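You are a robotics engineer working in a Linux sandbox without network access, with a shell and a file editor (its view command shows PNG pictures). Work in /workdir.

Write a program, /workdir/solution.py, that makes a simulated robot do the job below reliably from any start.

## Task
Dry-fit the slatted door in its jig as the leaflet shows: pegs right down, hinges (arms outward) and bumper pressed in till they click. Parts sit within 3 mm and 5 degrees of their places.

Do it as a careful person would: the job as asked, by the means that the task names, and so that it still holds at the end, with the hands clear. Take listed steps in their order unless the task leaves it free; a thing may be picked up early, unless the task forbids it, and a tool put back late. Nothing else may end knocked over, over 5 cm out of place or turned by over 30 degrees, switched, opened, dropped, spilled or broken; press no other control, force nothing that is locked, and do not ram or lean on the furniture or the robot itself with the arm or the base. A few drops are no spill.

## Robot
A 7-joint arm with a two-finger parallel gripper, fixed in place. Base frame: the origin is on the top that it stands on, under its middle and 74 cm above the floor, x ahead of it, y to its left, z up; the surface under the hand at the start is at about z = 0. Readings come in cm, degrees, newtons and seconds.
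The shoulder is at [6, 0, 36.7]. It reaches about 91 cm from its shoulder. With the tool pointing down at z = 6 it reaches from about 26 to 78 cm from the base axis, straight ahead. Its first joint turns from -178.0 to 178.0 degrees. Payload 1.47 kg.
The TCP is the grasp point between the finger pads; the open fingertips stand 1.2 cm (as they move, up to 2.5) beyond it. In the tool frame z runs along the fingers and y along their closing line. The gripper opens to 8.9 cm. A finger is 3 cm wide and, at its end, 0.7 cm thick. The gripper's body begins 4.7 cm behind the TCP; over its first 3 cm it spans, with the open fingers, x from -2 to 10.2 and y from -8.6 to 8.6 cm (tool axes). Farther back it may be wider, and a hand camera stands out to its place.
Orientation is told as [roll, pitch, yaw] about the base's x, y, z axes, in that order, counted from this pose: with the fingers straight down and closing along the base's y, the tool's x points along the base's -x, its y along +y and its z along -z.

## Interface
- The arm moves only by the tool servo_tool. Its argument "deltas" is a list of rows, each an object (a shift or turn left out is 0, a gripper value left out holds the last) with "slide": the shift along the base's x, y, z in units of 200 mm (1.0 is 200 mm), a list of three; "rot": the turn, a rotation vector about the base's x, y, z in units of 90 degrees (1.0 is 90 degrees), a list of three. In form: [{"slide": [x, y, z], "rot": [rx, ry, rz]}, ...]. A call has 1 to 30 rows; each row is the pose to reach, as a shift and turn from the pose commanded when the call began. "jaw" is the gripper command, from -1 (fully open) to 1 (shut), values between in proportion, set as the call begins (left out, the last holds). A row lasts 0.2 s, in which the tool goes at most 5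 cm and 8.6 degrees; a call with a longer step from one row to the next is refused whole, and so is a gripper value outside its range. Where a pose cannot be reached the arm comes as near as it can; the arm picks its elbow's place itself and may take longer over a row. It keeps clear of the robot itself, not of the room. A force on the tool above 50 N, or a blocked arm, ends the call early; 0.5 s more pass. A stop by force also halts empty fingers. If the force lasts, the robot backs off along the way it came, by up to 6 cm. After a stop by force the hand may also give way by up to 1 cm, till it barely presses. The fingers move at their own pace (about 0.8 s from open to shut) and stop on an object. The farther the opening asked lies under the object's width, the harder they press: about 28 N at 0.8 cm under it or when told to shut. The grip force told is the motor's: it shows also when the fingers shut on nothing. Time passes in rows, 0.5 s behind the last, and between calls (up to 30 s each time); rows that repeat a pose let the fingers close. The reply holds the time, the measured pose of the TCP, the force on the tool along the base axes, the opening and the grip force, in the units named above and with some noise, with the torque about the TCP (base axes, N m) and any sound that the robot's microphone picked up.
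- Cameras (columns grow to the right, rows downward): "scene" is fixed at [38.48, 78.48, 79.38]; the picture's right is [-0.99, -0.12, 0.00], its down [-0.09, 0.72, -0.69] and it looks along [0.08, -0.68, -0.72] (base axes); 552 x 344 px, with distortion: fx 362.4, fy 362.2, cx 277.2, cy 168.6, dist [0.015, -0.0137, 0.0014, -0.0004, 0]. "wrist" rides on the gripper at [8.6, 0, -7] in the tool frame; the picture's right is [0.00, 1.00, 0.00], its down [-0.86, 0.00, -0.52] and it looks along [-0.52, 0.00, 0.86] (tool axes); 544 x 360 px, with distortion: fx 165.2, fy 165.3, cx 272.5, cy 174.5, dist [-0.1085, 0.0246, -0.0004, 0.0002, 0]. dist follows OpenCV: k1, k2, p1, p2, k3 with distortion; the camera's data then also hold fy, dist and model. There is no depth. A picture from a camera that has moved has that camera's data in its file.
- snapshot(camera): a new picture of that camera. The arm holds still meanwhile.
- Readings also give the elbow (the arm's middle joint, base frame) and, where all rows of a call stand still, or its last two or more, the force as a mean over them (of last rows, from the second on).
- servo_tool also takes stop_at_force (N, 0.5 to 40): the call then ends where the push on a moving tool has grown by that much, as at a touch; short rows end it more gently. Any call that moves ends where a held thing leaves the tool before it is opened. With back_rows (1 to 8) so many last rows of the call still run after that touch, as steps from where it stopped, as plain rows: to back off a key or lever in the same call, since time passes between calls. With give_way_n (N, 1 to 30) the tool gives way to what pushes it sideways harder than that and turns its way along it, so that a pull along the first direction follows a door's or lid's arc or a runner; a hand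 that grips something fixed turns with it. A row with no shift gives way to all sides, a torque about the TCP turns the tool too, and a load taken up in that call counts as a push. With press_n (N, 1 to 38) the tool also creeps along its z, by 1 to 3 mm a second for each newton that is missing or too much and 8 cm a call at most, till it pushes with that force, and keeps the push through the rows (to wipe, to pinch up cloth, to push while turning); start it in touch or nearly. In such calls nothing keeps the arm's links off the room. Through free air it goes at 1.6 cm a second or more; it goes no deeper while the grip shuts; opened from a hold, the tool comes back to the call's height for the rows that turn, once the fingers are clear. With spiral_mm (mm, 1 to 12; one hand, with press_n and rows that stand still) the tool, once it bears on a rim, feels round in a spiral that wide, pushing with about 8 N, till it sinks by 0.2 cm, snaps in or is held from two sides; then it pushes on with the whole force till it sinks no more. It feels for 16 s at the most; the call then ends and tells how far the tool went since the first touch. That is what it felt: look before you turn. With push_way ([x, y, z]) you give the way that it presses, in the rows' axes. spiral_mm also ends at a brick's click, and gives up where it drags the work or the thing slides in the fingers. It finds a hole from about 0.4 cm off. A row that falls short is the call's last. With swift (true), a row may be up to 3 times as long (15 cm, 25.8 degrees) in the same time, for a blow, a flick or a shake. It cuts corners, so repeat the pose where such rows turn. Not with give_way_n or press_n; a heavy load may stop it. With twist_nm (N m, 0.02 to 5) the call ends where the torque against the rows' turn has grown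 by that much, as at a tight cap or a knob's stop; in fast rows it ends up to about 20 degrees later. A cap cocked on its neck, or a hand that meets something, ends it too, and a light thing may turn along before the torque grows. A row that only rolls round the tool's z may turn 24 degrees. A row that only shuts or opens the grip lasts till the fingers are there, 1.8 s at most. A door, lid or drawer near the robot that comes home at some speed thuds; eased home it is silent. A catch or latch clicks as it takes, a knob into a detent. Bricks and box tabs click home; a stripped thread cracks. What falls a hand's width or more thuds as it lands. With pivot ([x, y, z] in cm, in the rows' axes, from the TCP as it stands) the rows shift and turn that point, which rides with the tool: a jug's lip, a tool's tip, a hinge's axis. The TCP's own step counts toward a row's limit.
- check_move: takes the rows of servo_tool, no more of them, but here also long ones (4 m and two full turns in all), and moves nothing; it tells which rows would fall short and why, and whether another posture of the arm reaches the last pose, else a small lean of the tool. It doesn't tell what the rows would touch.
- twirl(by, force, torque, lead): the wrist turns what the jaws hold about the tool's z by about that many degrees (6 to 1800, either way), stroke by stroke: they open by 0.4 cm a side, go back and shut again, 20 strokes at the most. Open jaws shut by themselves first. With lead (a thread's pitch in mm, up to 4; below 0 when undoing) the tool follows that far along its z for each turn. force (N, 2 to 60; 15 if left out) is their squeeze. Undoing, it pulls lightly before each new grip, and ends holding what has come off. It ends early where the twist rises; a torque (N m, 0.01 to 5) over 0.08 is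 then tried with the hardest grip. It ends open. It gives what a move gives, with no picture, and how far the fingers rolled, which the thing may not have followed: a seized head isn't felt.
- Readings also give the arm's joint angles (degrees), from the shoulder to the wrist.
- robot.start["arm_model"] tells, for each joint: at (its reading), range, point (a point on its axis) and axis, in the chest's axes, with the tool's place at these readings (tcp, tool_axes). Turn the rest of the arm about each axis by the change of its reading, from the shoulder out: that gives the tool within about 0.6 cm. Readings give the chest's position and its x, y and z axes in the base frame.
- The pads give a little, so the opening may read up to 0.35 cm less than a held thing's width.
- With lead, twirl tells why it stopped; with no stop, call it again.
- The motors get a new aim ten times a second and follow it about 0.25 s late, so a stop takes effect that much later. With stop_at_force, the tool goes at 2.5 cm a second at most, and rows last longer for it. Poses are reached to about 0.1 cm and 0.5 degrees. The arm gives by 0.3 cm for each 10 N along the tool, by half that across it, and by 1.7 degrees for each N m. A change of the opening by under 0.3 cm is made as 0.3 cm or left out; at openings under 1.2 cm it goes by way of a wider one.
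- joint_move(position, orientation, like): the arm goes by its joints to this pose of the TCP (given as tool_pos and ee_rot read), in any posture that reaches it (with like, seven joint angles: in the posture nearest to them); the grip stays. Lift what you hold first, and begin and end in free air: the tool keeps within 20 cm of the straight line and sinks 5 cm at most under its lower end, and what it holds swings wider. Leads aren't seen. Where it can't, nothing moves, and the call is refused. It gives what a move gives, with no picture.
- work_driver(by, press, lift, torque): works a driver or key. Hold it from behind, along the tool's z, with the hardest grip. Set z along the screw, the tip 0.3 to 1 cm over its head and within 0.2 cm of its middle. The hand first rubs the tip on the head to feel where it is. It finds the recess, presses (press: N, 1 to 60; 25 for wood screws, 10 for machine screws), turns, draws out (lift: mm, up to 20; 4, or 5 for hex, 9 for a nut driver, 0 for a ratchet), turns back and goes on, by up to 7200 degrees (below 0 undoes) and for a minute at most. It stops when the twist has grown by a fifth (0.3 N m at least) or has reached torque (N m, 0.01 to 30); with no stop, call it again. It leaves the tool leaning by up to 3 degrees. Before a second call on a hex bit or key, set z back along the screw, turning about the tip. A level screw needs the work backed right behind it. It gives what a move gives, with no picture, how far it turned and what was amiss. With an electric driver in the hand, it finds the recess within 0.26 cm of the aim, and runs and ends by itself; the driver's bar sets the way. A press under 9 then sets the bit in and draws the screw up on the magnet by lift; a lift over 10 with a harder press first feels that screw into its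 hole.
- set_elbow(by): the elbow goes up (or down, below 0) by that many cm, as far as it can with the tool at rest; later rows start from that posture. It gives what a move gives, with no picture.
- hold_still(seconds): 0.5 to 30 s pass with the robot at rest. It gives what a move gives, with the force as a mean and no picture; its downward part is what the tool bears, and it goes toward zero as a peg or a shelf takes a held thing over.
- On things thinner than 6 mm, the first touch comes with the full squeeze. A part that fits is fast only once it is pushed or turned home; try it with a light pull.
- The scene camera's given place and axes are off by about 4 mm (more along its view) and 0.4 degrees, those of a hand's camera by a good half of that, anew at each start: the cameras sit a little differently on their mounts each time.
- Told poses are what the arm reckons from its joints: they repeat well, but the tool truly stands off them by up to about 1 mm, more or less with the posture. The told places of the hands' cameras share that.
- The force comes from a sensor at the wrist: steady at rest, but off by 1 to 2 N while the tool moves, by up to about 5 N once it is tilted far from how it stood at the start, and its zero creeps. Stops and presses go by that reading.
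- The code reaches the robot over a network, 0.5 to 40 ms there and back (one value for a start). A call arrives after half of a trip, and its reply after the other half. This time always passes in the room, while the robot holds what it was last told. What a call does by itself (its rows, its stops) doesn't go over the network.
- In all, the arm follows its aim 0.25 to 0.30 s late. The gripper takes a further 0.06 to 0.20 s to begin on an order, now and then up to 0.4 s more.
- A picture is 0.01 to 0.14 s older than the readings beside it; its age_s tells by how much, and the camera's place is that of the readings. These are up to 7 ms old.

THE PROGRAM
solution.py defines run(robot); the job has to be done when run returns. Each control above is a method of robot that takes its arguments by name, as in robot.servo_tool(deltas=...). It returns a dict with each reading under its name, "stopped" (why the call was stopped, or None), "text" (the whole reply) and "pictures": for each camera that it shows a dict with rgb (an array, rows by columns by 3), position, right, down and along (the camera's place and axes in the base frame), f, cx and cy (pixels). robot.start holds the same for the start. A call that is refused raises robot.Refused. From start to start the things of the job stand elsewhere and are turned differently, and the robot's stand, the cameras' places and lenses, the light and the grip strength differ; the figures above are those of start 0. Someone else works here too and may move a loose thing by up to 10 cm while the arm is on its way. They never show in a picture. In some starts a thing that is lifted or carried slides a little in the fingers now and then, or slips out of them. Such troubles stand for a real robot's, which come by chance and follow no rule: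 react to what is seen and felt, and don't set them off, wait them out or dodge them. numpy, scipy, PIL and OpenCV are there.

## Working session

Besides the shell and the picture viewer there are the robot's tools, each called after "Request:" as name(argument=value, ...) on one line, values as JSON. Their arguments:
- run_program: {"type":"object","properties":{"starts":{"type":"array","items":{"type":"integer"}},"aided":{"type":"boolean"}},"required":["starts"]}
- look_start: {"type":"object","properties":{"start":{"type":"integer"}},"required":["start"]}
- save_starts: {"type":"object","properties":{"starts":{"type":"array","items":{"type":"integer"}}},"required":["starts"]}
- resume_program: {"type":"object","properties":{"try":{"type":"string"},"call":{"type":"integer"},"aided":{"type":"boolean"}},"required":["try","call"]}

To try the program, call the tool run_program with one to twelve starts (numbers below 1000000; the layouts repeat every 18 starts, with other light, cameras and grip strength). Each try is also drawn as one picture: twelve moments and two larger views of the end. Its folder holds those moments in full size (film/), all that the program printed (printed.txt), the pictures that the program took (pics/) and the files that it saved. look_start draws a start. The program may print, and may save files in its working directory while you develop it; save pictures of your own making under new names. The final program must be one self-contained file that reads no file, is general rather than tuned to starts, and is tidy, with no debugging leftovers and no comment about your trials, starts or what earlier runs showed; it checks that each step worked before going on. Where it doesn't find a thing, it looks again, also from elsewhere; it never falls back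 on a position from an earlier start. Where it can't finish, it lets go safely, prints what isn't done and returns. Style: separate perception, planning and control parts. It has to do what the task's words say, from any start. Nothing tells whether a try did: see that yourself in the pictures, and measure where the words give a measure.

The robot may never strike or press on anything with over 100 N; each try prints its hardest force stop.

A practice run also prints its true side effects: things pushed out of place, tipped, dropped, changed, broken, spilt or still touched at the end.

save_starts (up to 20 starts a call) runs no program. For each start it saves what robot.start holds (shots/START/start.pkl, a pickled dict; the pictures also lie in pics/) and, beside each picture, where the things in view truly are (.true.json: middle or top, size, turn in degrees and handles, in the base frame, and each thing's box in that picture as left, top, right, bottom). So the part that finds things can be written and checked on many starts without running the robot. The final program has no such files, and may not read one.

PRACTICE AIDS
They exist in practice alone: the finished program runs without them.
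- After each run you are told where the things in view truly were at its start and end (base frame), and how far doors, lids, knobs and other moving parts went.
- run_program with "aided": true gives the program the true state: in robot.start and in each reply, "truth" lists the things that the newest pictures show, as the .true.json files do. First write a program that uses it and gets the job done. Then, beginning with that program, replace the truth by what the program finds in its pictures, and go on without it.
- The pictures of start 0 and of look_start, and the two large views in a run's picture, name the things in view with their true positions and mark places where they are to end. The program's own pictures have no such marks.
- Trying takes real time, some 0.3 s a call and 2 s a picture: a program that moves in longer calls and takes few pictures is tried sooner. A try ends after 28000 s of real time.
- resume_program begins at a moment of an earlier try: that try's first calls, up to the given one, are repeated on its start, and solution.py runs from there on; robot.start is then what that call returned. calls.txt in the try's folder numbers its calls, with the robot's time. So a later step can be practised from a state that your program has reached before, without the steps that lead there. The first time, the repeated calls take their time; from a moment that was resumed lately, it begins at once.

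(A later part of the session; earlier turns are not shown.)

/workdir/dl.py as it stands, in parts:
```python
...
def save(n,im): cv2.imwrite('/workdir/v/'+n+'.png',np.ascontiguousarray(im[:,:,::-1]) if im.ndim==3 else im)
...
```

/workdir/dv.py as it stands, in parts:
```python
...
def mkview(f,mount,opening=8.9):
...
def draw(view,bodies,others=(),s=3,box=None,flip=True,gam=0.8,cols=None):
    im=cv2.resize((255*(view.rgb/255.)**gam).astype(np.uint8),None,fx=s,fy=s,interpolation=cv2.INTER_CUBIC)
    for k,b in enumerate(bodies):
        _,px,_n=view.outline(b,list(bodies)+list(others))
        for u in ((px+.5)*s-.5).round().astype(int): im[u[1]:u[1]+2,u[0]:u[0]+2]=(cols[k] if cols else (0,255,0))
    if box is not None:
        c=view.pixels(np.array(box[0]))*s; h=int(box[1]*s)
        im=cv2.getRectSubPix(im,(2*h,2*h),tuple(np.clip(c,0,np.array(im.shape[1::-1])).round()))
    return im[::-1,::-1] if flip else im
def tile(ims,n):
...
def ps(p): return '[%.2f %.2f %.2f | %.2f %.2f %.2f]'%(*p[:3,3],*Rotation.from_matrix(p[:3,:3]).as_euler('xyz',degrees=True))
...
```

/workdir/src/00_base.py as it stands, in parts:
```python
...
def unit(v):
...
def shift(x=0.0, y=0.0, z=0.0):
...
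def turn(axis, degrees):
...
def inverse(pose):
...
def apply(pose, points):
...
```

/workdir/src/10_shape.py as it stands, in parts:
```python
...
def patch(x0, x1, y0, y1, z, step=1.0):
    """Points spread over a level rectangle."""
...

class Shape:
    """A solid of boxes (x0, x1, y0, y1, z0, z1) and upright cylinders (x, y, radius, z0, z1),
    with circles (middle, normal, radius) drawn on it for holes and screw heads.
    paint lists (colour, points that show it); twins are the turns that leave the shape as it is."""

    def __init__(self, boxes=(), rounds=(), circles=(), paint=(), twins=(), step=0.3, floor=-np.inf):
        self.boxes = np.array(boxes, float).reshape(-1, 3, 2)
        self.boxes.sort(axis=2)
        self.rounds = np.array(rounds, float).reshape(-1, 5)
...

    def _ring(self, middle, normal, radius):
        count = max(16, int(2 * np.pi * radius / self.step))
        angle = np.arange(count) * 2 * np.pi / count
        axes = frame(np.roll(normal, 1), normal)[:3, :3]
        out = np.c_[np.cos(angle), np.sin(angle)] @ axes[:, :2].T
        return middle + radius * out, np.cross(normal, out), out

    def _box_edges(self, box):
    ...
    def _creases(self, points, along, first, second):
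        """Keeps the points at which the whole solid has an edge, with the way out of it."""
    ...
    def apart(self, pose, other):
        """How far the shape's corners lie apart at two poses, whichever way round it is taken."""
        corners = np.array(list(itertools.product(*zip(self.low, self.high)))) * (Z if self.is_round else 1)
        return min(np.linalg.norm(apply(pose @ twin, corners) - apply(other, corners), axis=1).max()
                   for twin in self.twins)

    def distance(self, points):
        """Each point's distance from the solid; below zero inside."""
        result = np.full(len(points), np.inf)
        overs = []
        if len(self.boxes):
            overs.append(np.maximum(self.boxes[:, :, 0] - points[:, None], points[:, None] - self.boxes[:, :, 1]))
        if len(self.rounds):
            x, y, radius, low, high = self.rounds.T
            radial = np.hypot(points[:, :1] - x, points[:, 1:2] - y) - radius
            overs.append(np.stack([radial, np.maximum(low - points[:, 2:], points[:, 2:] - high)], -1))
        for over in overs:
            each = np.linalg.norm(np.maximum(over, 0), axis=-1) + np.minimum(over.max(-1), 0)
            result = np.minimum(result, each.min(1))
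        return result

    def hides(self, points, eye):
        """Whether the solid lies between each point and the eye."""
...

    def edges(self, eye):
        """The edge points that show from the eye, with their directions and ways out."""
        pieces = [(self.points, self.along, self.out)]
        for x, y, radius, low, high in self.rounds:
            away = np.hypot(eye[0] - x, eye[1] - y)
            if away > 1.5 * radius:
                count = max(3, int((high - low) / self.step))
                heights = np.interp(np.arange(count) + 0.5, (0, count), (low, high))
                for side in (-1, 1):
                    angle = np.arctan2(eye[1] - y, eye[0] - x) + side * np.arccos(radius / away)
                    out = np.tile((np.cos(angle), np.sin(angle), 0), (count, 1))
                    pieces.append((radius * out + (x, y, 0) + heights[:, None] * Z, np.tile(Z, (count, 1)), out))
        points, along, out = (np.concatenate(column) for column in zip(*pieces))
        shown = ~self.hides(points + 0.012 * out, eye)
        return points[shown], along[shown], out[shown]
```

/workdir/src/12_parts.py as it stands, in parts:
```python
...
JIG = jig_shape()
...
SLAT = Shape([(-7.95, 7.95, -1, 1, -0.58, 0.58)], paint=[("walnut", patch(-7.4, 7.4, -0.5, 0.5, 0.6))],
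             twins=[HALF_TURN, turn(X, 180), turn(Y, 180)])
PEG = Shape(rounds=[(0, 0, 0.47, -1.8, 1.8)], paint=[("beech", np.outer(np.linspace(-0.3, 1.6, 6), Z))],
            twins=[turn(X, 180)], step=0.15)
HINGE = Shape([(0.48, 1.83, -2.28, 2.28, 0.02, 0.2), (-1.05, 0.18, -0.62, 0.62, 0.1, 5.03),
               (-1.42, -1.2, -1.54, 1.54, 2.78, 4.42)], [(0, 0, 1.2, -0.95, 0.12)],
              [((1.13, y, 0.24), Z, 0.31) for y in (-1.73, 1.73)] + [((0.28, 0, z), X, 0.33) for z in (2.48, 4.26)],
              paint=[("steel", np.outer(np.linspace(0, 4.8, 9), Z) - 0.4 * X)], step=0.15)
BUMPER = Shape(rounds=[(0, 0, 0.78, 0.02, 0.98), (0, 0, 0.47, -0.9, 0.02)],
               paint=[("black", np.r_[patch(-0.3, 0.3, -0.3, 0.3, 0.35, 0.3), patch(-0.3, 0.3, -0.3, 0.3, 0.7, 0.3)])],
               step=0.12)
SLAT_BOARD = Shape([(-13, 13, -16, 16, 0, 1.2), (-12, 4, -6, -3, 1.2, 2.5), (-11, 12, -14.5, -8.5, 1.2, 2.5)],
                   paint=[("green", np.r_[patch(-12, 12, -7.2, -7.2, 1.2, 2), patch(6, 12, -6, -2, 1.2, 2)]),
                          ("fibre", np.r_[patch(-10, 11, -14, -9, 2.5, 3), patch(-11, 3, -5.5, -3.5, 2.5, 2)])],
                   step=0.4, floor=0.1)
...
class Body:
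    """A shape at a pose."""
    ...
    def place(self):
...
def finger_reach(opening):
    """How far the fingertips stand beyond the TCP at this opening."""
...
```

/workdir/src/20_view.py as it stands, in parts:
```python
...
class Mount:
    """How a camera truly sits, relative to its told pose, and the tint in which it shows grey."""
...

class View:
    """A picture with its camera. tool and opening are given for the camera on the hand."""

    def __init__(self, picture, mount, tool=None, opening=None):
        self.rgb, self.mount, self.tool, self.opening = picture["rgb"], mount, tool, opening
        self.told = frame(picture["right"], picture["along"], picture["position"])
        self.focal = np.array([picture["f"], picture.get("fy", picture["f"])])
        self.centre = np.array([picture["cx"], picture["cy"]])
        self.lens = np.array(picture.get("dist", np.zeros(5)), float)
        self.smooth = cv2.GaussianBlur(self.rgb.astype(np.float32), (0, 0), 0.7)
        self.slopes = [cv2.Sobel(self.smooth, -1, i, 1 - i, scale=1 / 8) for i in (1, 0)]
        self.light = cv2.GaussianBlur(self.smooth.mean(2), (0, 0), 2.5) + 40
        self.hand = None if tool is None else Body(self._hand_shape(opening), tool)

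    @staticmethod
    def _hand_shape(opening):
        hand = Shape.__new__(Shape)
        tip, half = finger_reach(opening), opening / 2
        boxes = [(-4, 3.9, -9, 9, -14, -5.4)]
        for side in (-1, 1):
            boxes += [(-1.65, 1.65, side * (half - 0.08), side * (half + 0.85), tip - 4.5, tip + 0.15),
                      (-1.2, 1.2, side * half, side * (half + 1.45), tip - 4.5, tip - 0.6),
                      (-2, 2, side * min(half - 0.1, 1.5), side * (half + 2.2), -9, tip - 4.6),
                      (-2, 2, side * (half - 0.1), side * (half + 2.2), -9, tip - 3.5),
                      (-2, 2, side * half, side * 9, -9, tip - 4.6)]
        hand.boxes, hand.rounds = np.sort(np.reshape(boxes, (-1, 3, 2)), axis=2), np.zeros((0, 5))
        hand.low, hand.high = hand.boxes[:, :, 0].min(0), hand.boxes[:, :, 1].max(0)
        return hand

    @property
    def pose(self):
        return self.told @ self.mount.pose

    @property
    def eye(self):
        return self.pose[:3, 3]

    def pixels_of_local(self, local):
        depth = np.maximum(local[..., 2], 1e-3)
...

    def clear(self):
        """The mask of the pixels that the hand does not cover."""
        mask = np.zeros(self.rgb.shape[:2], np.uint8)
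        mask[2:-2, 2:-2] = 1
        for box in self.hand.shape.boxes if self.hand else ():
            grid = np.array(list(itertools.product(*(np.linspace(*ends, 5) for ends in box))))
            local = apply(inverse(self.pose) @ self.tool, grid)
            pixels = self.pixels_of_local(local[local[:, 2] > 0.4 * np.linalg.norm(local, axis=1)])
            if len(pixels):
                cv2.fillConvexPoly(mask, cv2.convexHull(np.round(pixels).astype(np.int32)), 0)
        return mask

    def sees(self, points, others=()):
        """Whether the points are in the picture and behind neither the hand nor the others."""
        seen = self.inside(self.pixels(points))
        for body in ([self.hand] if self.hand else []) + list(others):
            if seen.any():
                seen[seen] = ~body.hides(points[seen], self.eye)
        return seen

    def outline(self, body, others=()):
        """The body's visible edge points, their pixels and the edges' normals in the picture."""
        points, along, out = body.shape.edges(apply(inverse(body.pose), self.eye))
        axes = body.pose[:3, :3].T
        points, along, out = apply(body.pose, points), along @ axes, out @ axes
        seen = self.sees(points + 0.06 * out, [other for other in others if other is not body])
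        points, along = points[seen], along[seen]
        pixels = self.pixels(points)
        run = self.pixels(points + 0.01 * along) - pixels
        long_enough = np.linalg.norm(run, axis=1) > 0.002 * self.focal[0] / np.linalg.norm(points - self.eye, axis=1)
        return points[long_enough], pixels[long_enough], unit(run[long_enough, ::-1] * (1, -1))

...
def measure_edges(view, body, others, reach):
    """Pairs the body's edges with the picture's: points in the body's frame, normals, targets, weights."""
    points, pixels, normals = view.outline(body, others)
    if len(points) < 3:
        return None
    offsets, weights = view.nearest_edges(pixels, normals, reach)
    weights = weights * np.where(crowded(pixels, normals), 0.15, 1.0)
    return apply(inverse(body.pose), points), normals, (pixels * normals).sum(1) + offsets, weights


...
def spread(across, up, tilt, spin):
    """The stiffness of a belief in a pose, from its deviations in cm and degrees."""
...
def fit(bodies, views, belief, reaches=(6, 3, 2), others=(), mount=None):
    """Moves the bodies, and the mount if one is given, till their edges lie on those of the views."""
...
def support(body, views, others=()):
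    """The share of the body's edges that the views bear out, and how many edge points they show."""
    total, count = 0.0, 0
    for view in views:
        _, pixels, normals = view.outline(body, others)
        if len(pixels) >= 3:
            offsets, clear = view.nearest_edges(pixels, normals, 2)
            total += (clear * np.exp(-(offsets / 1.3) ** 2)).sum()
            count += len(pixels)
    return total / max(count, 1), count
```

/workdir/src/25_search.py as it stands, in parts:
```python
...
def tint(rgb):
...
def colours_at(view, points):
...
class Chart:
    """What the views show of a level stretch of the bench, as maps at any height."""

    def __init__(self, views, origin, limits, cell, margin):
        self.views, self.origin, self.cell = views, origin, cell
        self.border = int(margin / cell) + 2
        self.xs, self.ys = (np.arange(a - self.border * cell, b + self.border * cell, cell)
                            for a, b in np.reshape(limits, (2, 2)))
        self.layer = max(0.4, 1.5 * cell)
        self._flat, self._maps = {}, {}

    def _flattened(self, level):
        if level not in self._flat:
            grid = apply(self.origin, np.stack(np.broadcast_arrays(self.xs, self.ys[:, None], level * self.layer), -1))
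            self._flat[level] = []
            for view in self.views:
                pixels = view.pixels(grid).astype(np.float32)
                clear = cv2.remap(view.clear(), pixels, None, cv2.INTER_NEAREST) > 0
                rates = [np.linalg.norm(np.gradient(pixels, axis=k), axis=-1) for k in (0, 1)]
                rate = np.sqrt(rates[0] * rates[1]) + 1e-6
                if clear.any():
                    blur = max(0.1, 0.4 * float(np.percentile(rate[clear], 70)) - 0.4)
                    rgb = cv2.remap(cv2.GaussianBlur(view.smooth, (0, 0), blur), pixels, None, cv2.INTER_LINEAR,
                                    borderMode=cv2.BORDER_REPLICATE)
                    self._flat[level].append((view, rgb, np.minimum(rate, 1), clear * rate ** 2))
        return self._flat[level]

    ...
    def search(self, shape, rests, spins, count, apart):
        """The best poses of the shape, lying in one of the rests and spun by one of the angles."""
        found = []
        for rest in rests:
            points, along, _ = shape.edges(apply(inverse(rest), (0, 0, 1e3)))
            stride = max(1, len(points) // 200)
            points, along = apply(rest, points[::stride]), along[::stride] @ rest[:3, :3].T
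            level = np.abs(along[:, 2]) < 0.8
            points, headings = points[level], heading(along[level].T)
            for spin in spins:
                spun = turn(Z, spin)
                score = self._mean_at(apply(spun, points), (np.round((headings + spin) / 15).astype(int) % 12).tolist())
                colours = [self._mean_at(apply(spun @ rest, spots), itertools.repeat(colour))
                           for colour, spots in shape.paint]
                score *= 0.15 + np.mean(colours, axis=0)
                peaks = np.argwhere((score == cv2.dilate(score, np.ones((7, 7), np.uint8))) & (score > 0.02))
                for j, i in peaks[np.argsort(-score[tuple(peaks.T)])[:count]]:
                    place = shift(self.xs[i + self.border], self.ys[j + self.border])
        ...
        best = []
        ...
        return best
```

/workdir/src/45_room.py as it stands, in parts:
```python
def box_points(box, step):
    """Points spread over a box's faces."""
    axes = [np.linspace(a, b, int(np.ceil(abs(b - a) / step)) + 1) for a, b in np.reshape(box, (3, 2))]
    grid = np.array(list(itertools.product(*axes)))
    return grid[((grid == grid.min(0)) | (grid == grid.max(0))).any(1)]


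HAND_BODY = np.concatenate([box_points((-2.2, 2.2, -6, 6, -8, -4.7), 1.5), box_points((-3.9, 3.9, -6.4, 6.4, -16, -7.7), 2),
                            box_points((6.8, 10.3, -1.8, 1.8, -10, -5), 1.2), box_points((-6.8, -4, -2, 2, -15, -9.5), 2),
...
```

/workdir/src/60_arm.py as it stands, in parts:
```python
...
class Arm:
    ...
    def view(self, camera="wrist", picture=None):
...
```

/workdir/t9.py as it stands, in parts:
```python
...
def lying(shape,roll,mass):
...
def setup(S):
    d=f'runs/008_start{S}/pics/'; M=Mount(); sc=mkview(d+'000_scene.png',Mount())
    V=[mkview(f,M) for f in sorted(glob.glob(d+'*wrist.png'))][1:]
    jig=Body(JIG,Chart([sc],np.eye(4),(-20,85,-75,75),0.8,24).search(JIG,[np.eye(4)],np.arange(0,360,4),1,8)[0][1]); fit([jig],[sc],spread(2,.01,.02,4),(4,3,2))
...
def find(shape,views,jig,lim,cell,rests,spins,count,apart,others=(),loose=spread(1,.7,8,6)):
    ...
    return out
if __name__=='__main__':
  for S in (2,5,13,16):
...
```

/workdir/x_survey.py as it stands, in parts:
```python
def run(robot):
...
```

```bash
cd /workdir && python - <<'E'
import re
p='src/10_shape.py'; s=open(p).read()
old=s[s.index('class Shape:'):s.index('    def _ring(')]
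solid_methods=s[s.index('    def distance(self, points):'):s.index('    def edges(self, eye):')]
s=s.replace(solid_methods,'')
new='''class Solid:
    """A union of boxes (x0, x1, y0, y1, z0, z1) and upright cylinders (x, y, radius, z0, z1)."""

    def __init__(self, boxes=(), rounds=()):
        self.boxes = np.sort(np.array(boxes, float).reshape(-1, 3, 2), axis=2)
        self.rounds = np.array(rounds, float).reshape(-1, 5)
        bounds = [*self.boxes, *([(x - r, x + r), (y - r, y + r), (a, b)] for x, y, r, a, b in self.rounds)]
        self.low, self.high = np.min(bounds, axis=(0, 2)), np.max(bounds, axis=(0, 2))
        self.corners = np.array(list(itertools.product(*zip(self.low, self.high))))

'''+solid_methods+'''
class Shape(Solid):
    """A solid with its edges, and with circles (middle, normal, radius) drawn on it for holes and screws.
    paint lists (colour, points that show it); twins are the turns that leave the shape as it is."""

    def __init__(self, boxes=(), rounds=(), circles=(), paint=(), twins=(), step=0.3, floor=-np.inf):
        super().__init__(boxes, rounds)
        self.step, self.paint, self.twins = step, paint, [np.eye(4), *twins]
        self.is_round = not len(self.boxes)
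        pieces = [self._box_edges(box) for box in self.boxes]
        for x, y, radius, low, high in self.rounds:
            for z, side in ((low, -1), (high, 1)):
                points, along, out = self._ring((x, y, z), Z, radius)
                pieces.append(self._creases(points, along, out, np.tile(side * Z, (len(out), 1))))
        plain = sum(len(piece[0]) for piece in pieces)
        for middle, normal, radius in circles:
            points, along, out = self._ring(middle, normal, radius)
            pieces.append((points, along, np.tile(normal, (len(out), 1))))
        points, along, out = (np.concatenate(column) for column in zip(*pieces))
        keep = np.unique(np.round(np.c_[points / step * 1.5, np.abs(along)]), axis=0, return_index=True)[1]
        keep = np.sort(keep[points[keep, 2] > floor])
        self.points, self.along, self.out = points[keep], along[keep], out[keep]
        self.telling = np.where(keep < plain, 1.0, 12 * step)

'''
s=s.replace(old,new)
s=s.replace('''        corners = np.array(list(itertools.product(*zip(self.low, self.high)))) * (Z if self.is_round else 1)
''','''        corners = self.corners * (Z if self.is_round else 1)
''')
s=s.replace('''        """The edge points that show from the eye, with their directions and ways out."""
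        pieces = [(self.points, self.along, self.out)]''','''        """The edge points that show from the eye, their directions, their ways out and how telling they are."""
        pieces = [(self.points, self.along, self.out, self.telling)]''')
s=s.replace('''                    pieces.append((radius * out + (x, y, 0) + heights[:, None] * Z, np.tile(Z, (count, 1)), out))
        points, along, out = (np.concatenate(column) for column in zip(*pieces))
        shown = ~self.hides(points + 0.012 * out, eye)
        return points[shown], along[shown], out[shown]''','''                    points = radius * out + (x, y, 0) + heights[:, None] * Z
                    pieces.append((points, np.tile(Z, (count, 1)), out, np.ones(count)))
        points, along, out, telling = (np.concatenate(column) for column in zip(*pieces))
        shown = ~self.hides(points + 0.012 * out, eye)
        return points[shown], along[shown], out[shown], telling[shown]''')
open(p,'w').write(s)

p='src/20_view.py'; s=open(p).read()
old=s[s.index('    @staticmethod\n    def _hand_shape'):s.index('    @property\n    def pose')]
s=s.replace(old,'')
s=s.replace('Body(self._hand_shape(opening), tool)','Body(hand_shadow(opening), tool)')
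s=s.replace('class View:','''def hand_shadow(opening):
    """A solid that covers the hand as its own camera sees it."""
    tip, half = finger_reach(opening), opening / 2
    boxes = [(-4, 3.9, -9, 9, -14, -5.4)]
    for side in (-1, 1):
        boxes += [(-1.65, 1.65, side * (half - 0.08), side * (half + 0.85), tip - 4.5, tip + 0.15),
                  (-1.2, 1.2, side * half, side * (half + 1.45), tip - 4.5, tip - 0.6),
                  (-2, 2, side * min(half - 0.1, 1.5), side * (half + 2.2), -9, tip - 4.6),
                  (-2, 2, side * (half - 0.1), side * (half + 2.2), -9, tip - 3.5),
                  (-2, 2, side * half, side * 9, -9, tip - 4.6)]
    return Solid(boxes)


class View:''')
old=s[s.index('    def clear(self):'):s.index('    def sees(')]
s=s.replace(old,'''    def clear(self, bodies=()):
        """The mask of the pixels that neither the hand nor the bodies cover."""
        mask = np.zeros(self.rgb.shape[:2], np.uint8)
        mask[2:-2, 2:-2] = 1
        clouds = [apply(self.tool, box_points(box, 1.5)) for box in self.hand.shape.boxes] if self.hand else []
        for body in bodies:
            points = apply(body.pose, body.shape.points + 0.1 * body.shape.out)
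            rank = np.argsort(body.shape.points[:, np.argmax(body.shape.high - body.shape.low)])
            clouds += [points[rank[int(a * len(rank)):int((a + 0.4) * len(rank))]] for a in (0, 0.2, 0.4, 0.6)]
        for cloud in clouds:
            local = apply(inverse(self.pose), cloud)
            pixels = self.pixels_of_local(local[local[:, 2] > 0.4 * np.linalg.norm(local, axis=1)])
            if len(pixels):
                cv2.fillConvexPoly(mask, cv2.convexHull(np.round(pixels).astype(np.int32)), 0)
        return mask

''')
s=s.replace('''        """The body's visible edge points, their pixels and the edges' normals in the picture."""
        points, along, out = body''','''        """The body's visible edge points, their pixels, the edges' normals there and how telling they are."""
        points, along, out, telling = body''')
s=s.replace('''        points, along = points[seen], along[seen]
''','''        points, along, telling = points[seen], along[seen], telling[seen]
''')
s=s.replace('''        long_enough = np.linalg.norm(run, axis=1) > 0.002 * self.focal[0] / np.linalg.norm(points - self.eye, axis=1)
        return points[long_enough], pixels[long_enough], unit(run[long_enough, ::-1] * (1, -1))''','''        across = np.linalg.norm(run, axis=1) > 0.002 * self.focal[0] / np.linalg.norm(points - self.eye, axis=1)
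        return points[across], pixels[across], unit(run[across, ::-1] * (1, -1)), telling[across]''')
s=s.replace("points, pixels, normals = view.outline(body, others)\n    if len(points)","points, pixels, normals, _ = view.outline(body, others)\n    if len(points)")
s=s.replace('''        _, pixels, normals = view.outline(body, others)''','''        _, pixels, normals, telling = view.outline(body, others)''')
s=s.replace('''            total += (clear * np.exp(-(offsets / 1.3) ** 2)).sum()
            count += len(pixels)''','''            total += (telling * clear * np.exp(-(offsets / 1.3) ** 2)).sum()
            count += telling.sum()''')
open(p,'w').write(s)

p='src/45_room.py'; s=open(p).read()
bp=s[:s.index('HAND_BODY')]
open(p,'w').write(s.replace(bp,''))
p='src/10_shape.py'; s=open(p).read()
bp='''def box_points(box, step):
    """Points spread over a box's faces."""
    axes = [np.linspace(a, b, int(np.ceil(abs(b - a) / step)) + 1) for a, b in np.reshape(box, (3, 2))]
    grid = np.stack(np.meshgrid(*axes), -1).reshape(-1, 3)
    return grid[((grid == grid.min(0)) | (grid == grid.max(0))).any(1)]


'''
open(p,'w').write(s.replace('class Solid:',bp+'class Solid:'))

p='src/25_search.py'; s=open(p).read()
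s=s.replace('''    def __init__(self, views, origin, limits, cell, margin):
        self.views, self.origin, self.cell = views, origin, cell
''','''    def __init__(self, views, origin, limits, cell, margin, known=()):
        self.views, self.origin, self.cell = views, origin, cell
        self.masks = [view.clear(known) for view in views]
''')
s=s.replace('''            for view in self.views:
                pixels = view.pixels(grid).astype(np.float32)
                clear = cv2.remap(view.clear(), pixels''','''            for view, mask in zip(self.views, self.masks):
                pixels = view.pixels(grid).astype(np.float32)
                clear = cv2.remap(mask, pixels''')
s=s.replace("points, along, _ = shape.edges(","points, along, *_ = shape.edges(")
s=s.replace('''"""What the views show of a level stretch of the bench, as maps at any height."""''','''"""What the views show of a level stretch of the bench besides the known bodies, as maps at any height."""''')
open(p,'w').write(s)
s=open('dv.py').read().replace("_,px,_n=view.outline","_,px,_n,_t=view.outline"); open('dv.py','w').write(s)
E
cat > t10.py <<'E'
from t9 import *
def setup(S):
    d=f'runs/008_start{S}/pics/'; M=Mount(); sc=mkview(d+'000_scene.png',Mount())
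    V=[mkview(f,M) for f in sorted(glob.glob(d+'*wrist.png'))][1:]
    jig=Body(JIG,Chart([sc],np.eye(4),(-20,85,-75,75),0.8,24).search(JIG,[np.eye(4)],np.arange(0,360,4),1,8)[0][1]); fit([jig],[sc],spread(2,.01,.02,4),(4,3,2))
    C=[Body(JIG,p) for s,p in Chart(V[:1],jig.pose,(-5,5,-5,5),0.25,24).search(JIG,[np.eye(4)],np.arange(-4,4.1,1),5,.7)]
    for c in C: fit([c],V[:1],spread(1,.01,.02,2),(5,3))
    print([(round(support(c,V[:1])[0],2),c.place[:2].round(1).tolist()) for c in C])
    jig=max(C,key=lambda c:support(c,V[:1])[0])
    fit([jig],V[:4],spread(1,.1,.1,2),(4,3,2,2),mount=M)
    fit([jig],V,spread(1,.1,.1,2),(4,3,2,2),mount=M)
    pad=apply(jig.pose,patch(-6,6,-10,10,2.6,1))
    t=np.concatenate([tint(colours_at(v,pad[v.sees(pad)])) for v in V[:4]]); M.grey=np.median(t,0)
    print(S,ps(jig.pose),ps(M.pose),M.grey.round(2),support(jig,V[:4]))
    return jig,V,sc,M
if __name__=='__main__':
  for S in (2,5,13,16):
    jig,V,sc,M=setup(S)
    near=lambda x,y,n: sorted(V,key=lambda v:np.linalg.norm(v.eye-apply(jig.pose,(x,y,0)))+1000*(not v.sees(apply(jig.pose,[(x,y,2.)]))[0]))[:n]
    W=near(30,-10,4)
    print('board',end=''); sb=find(SLAT_BOARD,W,jig,(20,40,-10,10),0.3,[np.eye(4)],np.arange(-20,21,2),1,3,[jig],spread(1,.02,.05,4))[0][3]
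    O=[jig,sb]
    print('slat',end=''); find(SLAT,W,jig,(12,48,-15,15),0.2,[shift(z=1.8)],np.arange(0,180,3),6,1.5,O)
    print('peg',end=''); find(PEG,W,jig,(12,48,-22,18),0.15,[shift(z=3)],[0],6,1,O,spread(1,.3,2,1))
    print('hinge',end=''); find(HINGE,W,jig,(12,48,-22,18),0.2,[shift(z=2.5)]+[lying(HINGE,r,(-.2,0,1.8)) for r in range(0,360,30)],np.arange(0,360,12),5,2,O,spread(1,1,15,15))
    print('bumper',end=''); find(BUMPER,W,jig,(12,48,-22,18),0.12,[shift(z=2.5)]+[shift(z=z+.78)@turn(Y,90) for z in (0,1.2)],np.arange(0,360,20),3,1.5,O,spread(1,1,15,15))
E
python t10.py
```

```text
[(np.float64(0.71), [52.6, 11.5]), (np.float64(0.7), [52.6, 11.5]), (np.float64(0.71), [52.5, 11.5]), (np.float64(0.69), [52.5, 11.5]), (np.float64(0.67), [52.6, 11.5])]
2 [52.34 11.32 -0.00 | -0.14 -0.01 135.04] [-0.07 0.16 0.11 | -0.08 -0.07 0.10] [ 0.07 -0.08] (np.float64(0.7037476733198296), np.float64(2733.0))
board t 0.1 0.2
   0.72 sup 0.76 col 0.80 [29.99 -0.00 -0.02 | -0.03 0.02 -0.02]
slat t 0.2 0.4
   0.86 sup 0.78 col 0.91 [39.97 7.18 1.77 | -1.67 0.30 89.88]
   0.84 sup 0.78 col 0.93 [34.97 7.21 1.73 | 0.07 0.02 90.23]
   0.71 sup 0.72 col 0.91 [29.96 7.15 1.79 | -1.64 -0.05 90.04]
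   0.70 sup 0.79 col 0.89 [24.97 7.18 1.79 | -0.74 -0.06 90.06]
   0.66 sup 0.79 col 0.87 [20.00 7.20 1.78 | -0.57 -0.22 89.98]
   0.38 sup 0.71 col 0.79 [24.97 4.98 1.80 | -1.20 -0.54 90.10]
peg t 0.4 0.5
   0.32 sup 0.57 col 0.82 [32.02 -4.45 2.97 | -0.12 0.05 0.00]
   0.31 sup 0.62 col 0.81 [27.92 -4.49 3.07 | 0.39 0.27 0.00]
   0.27 sup 0.57 col 0.85 [23.99 -4.47 2.92 | 0.35 -0.04 -0.00]
   0.26 sup 0.63 col 0.81 [20.00 -4.54 3.01 | 0.62 0.21 0.00]
   0.13 sup 0.37 col 0.35 [27.14 -5.47 3.02 | -0.23 0.04 0.00]
   0.12 sup 0.20 col 0.41 [38.75 -11.68 2.93 | 0.53 -0.25 -0.00]
hinge t 2.0 2.2
   0.49 sup 0.22 col 0.95 [19.27 -19.33 2.44 | -94.68 -2.64 134.52]
   0.44 sup 0.55 col 0.85 [19.14 -20.46 1.47 | 67.85 -62.32 -122.30]
   0.44 sup 0.29 col 0.00 [13.59 14.83 2.03 | 93.94 -38.61 -0.75]
   0.44 sup 0.18 col 0.81 [11.92 -17.85 2.23 | -106.28 7.05 90.24]
   0.44 sup 0.37 col 0.55 [12.54 16.18 2.54 | -105.69 2.84 174.67]
bumper t 1.2 1.2
   0.43 sup 0.39 col 0.94 [38.94 -21.46 0.83 | -0.97 85.76 59.75]
   0.41 sup 0.36 col 0.89 [39.68 -20.90 0.86 | 178.09 87.37 79.95]
   0.40 sup 0.38 col 0.88 [39.41 -21.13 0.77 | 172.76 86.22 -24.42]
[(np.float64(0.45), [30.1, -23.9]), (np.float64(0.45), [30.1, -23.9]), (np.float64(0.41), [30.1, -23.7]), (np.float64(0.43), [30.2, -23.9]), (np.float64(0.28), [30.2, -24.6])]
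5 [29.97 -24.07 -0.13 | -0.12 0.03 89.94] [0.03 0.21 -0.30 | -0.13 0.07 0.24] [-0.04 -0.01] (np.float64(0.6802742630071466), np.float64(2794.0))
board t 0.1 0.2
   0.58 sup 0.71 col 0.69 [30.04 -0.02 -0.02 | 0.02 0.00 0.06]
slat t 0.2 0.4
   0.84 sup 0.77 col 0.83 [35.05 7.20 1.78 | 1.07 -0.34 90.29]
   0.78 sup 0.68 col 0.84 [40.07 7.17 1.76 | 1.48 -0.29 90.08]
   0.74 sup 0.71 col 0.78 [30.07 7.09 1.85 | -2.65 -0.05 89.95]
   0.65 sup 0.80 col 0.84 [20.05 7.16 1.72 | -1.19 0.05 89.76]
   0.63 sup 0.72 col 0.81 [25.04 7.12 1.83 | -1.11 0.44 90.03]
   0.33 sup 0.56 col 0.66 [25.04 4.99 1.69 | 8.38 -2.62 90.92]
peg t 0.3 0.4
   0.42 sup 0.59 col 0.87 [32.07 -4.57 3.03 | -0.13 0.04 0.00]
   0.33 sup 0.55 col 0.88 [28.13 -4.54 3.03 | 0.64 0.60 0.00]
   0.24 sup 0.67 col 0.88 [20.05 -4.55 2.92 | 0.13 -0.47 -0.00]
   0.23 sup 0.50 col 0.88 [24.18 -4.54 3.11 | 0.68 0.27 0.00]
   0.14 sup 0.46 col 0.44 [19.94 -5.54 2.95 | -1.06 0.48 -0.00]
   0.12 sup 0.10 col 0.56 [22.38 -12.40 3.04 | 0.26 -0.03 -0.00]
hinge t 1.8 2.0
   0.53 sup 0.50 col 0.00 [12.68 15.59 1.99 | -102.14 -7.57 171.56]
   0.52 sup 0.59 col 0.00 [12.38 17.77 1.56 | -84.83 -27.66 90.23]
   0.49 sup 0.31 col 0.00 [12.87 10.05 2.44 | 94.71 -0.11 -173.35]
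   0.48 sup 0.22 col 0.00 [12.97 15.41 1.86 | 96.60 2.93 4.32]
   0.48 sup 0.44 col 0.00 [12.48 16.70 1.59 | 81.38 -41.45 -86.83]
bumper t 1.2 1.2
   0.43 sup 0.35 col 0.76 [13.32 16.46 2.62 | -1.01 1.17 20.10]
   0.40 sup 0.22 col 0.69 [13.51 15.22 1.06 | 7.46 89.63 7.72]
   0.39 sup 0.39 col 0.00 [12.12 17.40 1.57 | -179.45 87.74 179.46]
[(np.float64(0.58), [40.4, 26.4]), (np.float64(0.53), [40.5, 26.4]), (np.float64(0.56), [40.4, 26.5]), (np.float64(0.42), [40.5, 26.8]), (np.float64(0.53), [40.5, 26.4])]
13 [40.61 26.67 -0.08 | 0.09 -0.02 89.89] [-0.41 -0.12 -0.33 | -0.10 0.29 0.09] [ 0.05 -0.08] (np.float64(0.4056225519263568), np.float64(2881.0))
board t 0.1 0.2
   0.37 sup 0.44 col 0.63 [28.69 1.24 0.00 | -0.00 -0.01 -0.06]
slat t 0.2 0.3
   0.41 sup 0.37 col 0.55 [29.42 8.55 1.80 | -1.41 -1.97 82.88]
   0.41 sup 0.36 col 0.52 [24.32 8.56 1.96 | 2.42 -1.67 83.47]
   0.39 sup 0.49 col 0.65 [20.02 7.41 1.80 | -1.83 -1.04 89.95]
   0.37 sup 0.25 col 0.62 [39.21 7.26 1.95 | -1.24 1.77 80.86]
   0.37 sup 0.51 col 0.67 [24.98 7.31 1.72 | -3.07 0.33 90.20]
   0.34 sup 0.53 col 0.65 [29.99 7.26 1.91 | 1.02 -0.21 89.61]
peg t 0.3 0.4
   0.15 sup 0.31 col 0.36 [22.69 -3.09 2.96 | -0.02 -0.19 0.00]
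   0.14 sup 0.31 col 0.38 [26.58 -3.10 2.95 | -0.10 0.61 -0.00]
   0.14 sup 0.25 col 0.35 [30.56 -3.14 3.26 | -0.54 0.06 -0.00]
   0.13 sup 0.32 col 0.33 [18.50 -3.30 2.87 | 0.09 0.43 -0.00]
   0.12 sup 0.24 col 0.20 [14.35 7.42 2.98 | -0.09 0.09 -0.00]
   0.11 sup 0.49 col 0.37 [19.99 -4.40 2.99 | -0.29 -0.12 0.00]
hinge t 1.8 1.9
   0.67 sup 0.41 col 0.94 [30.94 17.21 1.26 | 78.70 -27.31 -80.23]
   0.63 sup 0.64 col 0.94 [31.47 17.65 1.42 | -86.33 -47.99 89.74]
   0.59 sup 0.66 col 0.94 [36.28 17.21 1.58 | -89.58 -56.05 86.23]
   0.57 sup 0.50 col 0.94 [34.96 17.36 2.16 | 100.18 -0.51 176.47]
   0.57 sup 0.40 col 0.00 [13.07 10.42 1.66 | 109.18 4.43 -175.99]
bumper t 1.1 1.2
   0.35 sup 0.37 col 0.82 [37.77 -15.45 0.59 | -1.82 86.61 74.37]
   0.34 sup 0.30 col 0.81 [37.60 -15.64 0.27 | 1.72 82.40 -101.85]
   0.29 sup 0.29 col 0.78 [36.73 -15.28 1.89 | -21.08 85.71 79.72]
[(np.float64(0.72), [45.2, -18.7]), (np.float64(0.68), [45.0, -18.7]), (np.float64(0.71), [45.2, -18.7]), (np.float64(0.38), [45.1, -18.2]), (np.float64(0.34), [45.1, -19.4])]
16 [45.02 -19.01 -0.01 | -0.01 -0.02 89.87] [0.15 0.10 0.05 | -0.08 0.24 -0.20] [-0.02 -0.04] (np.float64(0.7296570236927862), np.float64(2754.0))
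board t 0.1 0.2
   0.67 sup 0.73 col 0.77 [29.99 0.14 0.00 | -0.04 0.01 0.13]
slat t 0.2 0.4
   0.76 sup 0.75 col 0.86 [35.00 7.39 1.69 | 1.77 0.07 90.20]
   0.74 sup 0.68 col 0.81 [39.96 7.41 1.70 | 3.39 -0.23 90.43]
   0.71 sup 0.72 col 0.90 [29.99 7.34 1.75 | -3.18 0.43 90.32]
   0.68 sup 0.75 col 0.88 [24.97 7.35 1.76 | -1.52 0.22 90.06]
   0.67 sup 0.79 col 0.86 [20.01 7.30 1.84 | -0.71 0.05 90.07]
   0.38 sup 0.64 col 0.80 [30.01 4.97 1.78 | -4.20 0.18 90.42]
peg t 0.3 0.5
   0.40 sup 0.58 col 0.84 [24.12 -4.45 3.05 | 0.27 0.27 0.00]
   0.36 sup 0.60 col 0.85 [20.11 -4.44 3.03 | 0.26 -0.47 -0.00]
   0.31 sup 0.63 col 0.82 [32.03 -4.36 2.92 | -0.21 0.02 0.00]
   0.31 sup 0.64 col 0.82 [28.02 -4.38 3.11 | -0.44 -0.84 0.00]
   0.15 sup 0.22 col 0.36 [21.92 -4.45 3.03 | -0.00 -0.15 -0.00]
   0.14 sup 0.24 col 0.38 [19.06 -4.91 2.88 | 0.13 0.20 0.00]
hinge t 1.8 2.0
   0.46 sup 0.42 col 0.00 [13.19 15.34 1.39 | -88.51 -13.26 -179.88]
   0.45 sup 0.39 col 0.79 [13.38 14.69 2.77 | -89.72 -8.22 177.74]
   0.45 sup 0.32 col 0.00 [13.00 14.98 1.82 | 97.83 5.71 7.57]
   0.44 sup 0.37 col 0.95 [30.14 -16.03 1.97 | 95.03 -3.30 92.92]
   0.43 sup 0.38 col 0.95 [30.09 -16.85 2.05 | -97.36 -2.22 -88.05]
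bumper t 1.2 1.2
   0.40 sup 0.51 col 0.00 [13.14 11.12 0.33 | -179.64 78.35 179.41]
   0.39 sup 0.29 col 0.00 [14.25 11.54 0.41 | 0.85 83.54 179.45]
   0.38 sup 0.30 col 0.57 [14.42 -10.71 1.83 | -172.92 82.22 1.29]
```

```bash
cd /workdir && cat runs/008_start13/printed.txt | cut -c1-300; cat > t8.py <<'E'
from t10 import *
jig,V,sc,M=setup(13)
for v in V:
    b=Body(JIG,jig.pose); 
    c=Chart([v],jig.pose,(-3,3,-3,3),0.25,24).search(JIG,[np.eye(4)],np.arange(-4,4.1,1),1,.7)
    if c: b.pose=c[0][1]; fit([b],[v],spread(1,.01,.02,2),(5,3)); print(ps(b.pose),support(b,[v]),ps(inverse(jig.pose)@v.tool))
save('a',tile([draw(v,[jig],s=1) for v in V[:12]],3))
E
python t8.py
```

```text
skip -22 270
drift -36 90 [ 20. -14. -40. 156. -16.  36.  -7.] [-18. -11.   0. 157.  -0.  35. -18.]
drift 36 270 [  44.   74.   37.   30.  -36.   81. -118.] [  54.   70.    0.   33.   -0.   77. -126.]
[(np.float64(0.58), [40.4, 26.4]), (np.float64(0.53), [40.5, 26.4]), (np.float64(0.56), [40.4, 26.5]), (np.float64(0.42), [40.5, 26.8]), (np.float64(0.53), [40.5, 26.4])]
13 [40.61 26.67 -0.08 | 0.09 -0.02 89.89] [-0.41 -0.12 -0.33 | -0.10 0.29 0.09] [ 0.05 -0.08] (np.float64(0.4056225519263568), np.float64(2881.0))
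[40.60 26.74 -0.08 | 0.09 -0.02 89.91] (np.float64(0.6875610356535012), np.float64(741.0)) [-0.83 2.37 22.08 | 179.91 0.08 -90.07]
[39.35 26.66 -0.08 | 0.09 -0.02 89.76] (np.float64(0.7749729044912466), np.float64(643.0)) [-4.19 0.46 16.06 | -179.97 0.12 -0.08]
[39.32 25.39 -0.08 | 0.09 -0.02 89.74] (np.float64(0.7140522430451592), np.float64(734.0)) [-0.92 -1.39 22.08 | 179.88 0.08 89.99]
[40.60 25.47 -0.08 | 0.09 -0.01 89.82] (np.float64(0.7095108678624121), np.float64(690.0)) [2.39 0.49 16.07 | 179.99 0.19 179.92]
[40.57 26.79 -0.08 | 0.09 -0.02 90.02] (np.float64(0.7578478991627429), np.float64(549.0)) [-36.83 3.44 18.07 | -179.86 -0.14 -90.25]
[39.45 25.62 -0.08 | 0.09 -0.02 89.46] (np.float64(0.776101032873517), np.float64(365.0)) [-40.86 -3.06 15.01 | 179.91 0.27 89.63]
[40.60 26.62 -0.08 | 0.09 -0.02 89.87] (np.float64(0.6974163460682617), np.float64(864.0)) [19.12 -4.41 17.07 | 179.88 -0.08 -90.16]
[40.58 26.63 -0.08 | 0.09 -0.02 90.14] (np.float64(0.7954690246781635), np.float64(678.0)) [33.84 -3.64 17.06 | 179.97 -0.08 -90.33]
[39.32 25.29 -0.08 | 0.09 -0.02 90.13] (np.float64(0.7399118661147461), np.float64(440.0)) [31.40 -8.04 17.07 | 179.86 -0.19 89.83]
[39.37 25.35 -0.08 | 0.09 -0.02 89.93] (np.float64(0.7338964726190689), np.float64(542.0)) [19.04 -10.61 17.05 | 179.80 -0.21 89.90]
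[39.21 26.69 -0.08 | 0.09 -0.02 89.88] (np.float64(0.7608450512519056), np.float64(570.0)) [26.69 5.52 20.05 | 179.88 -0.21 -0.16]
```

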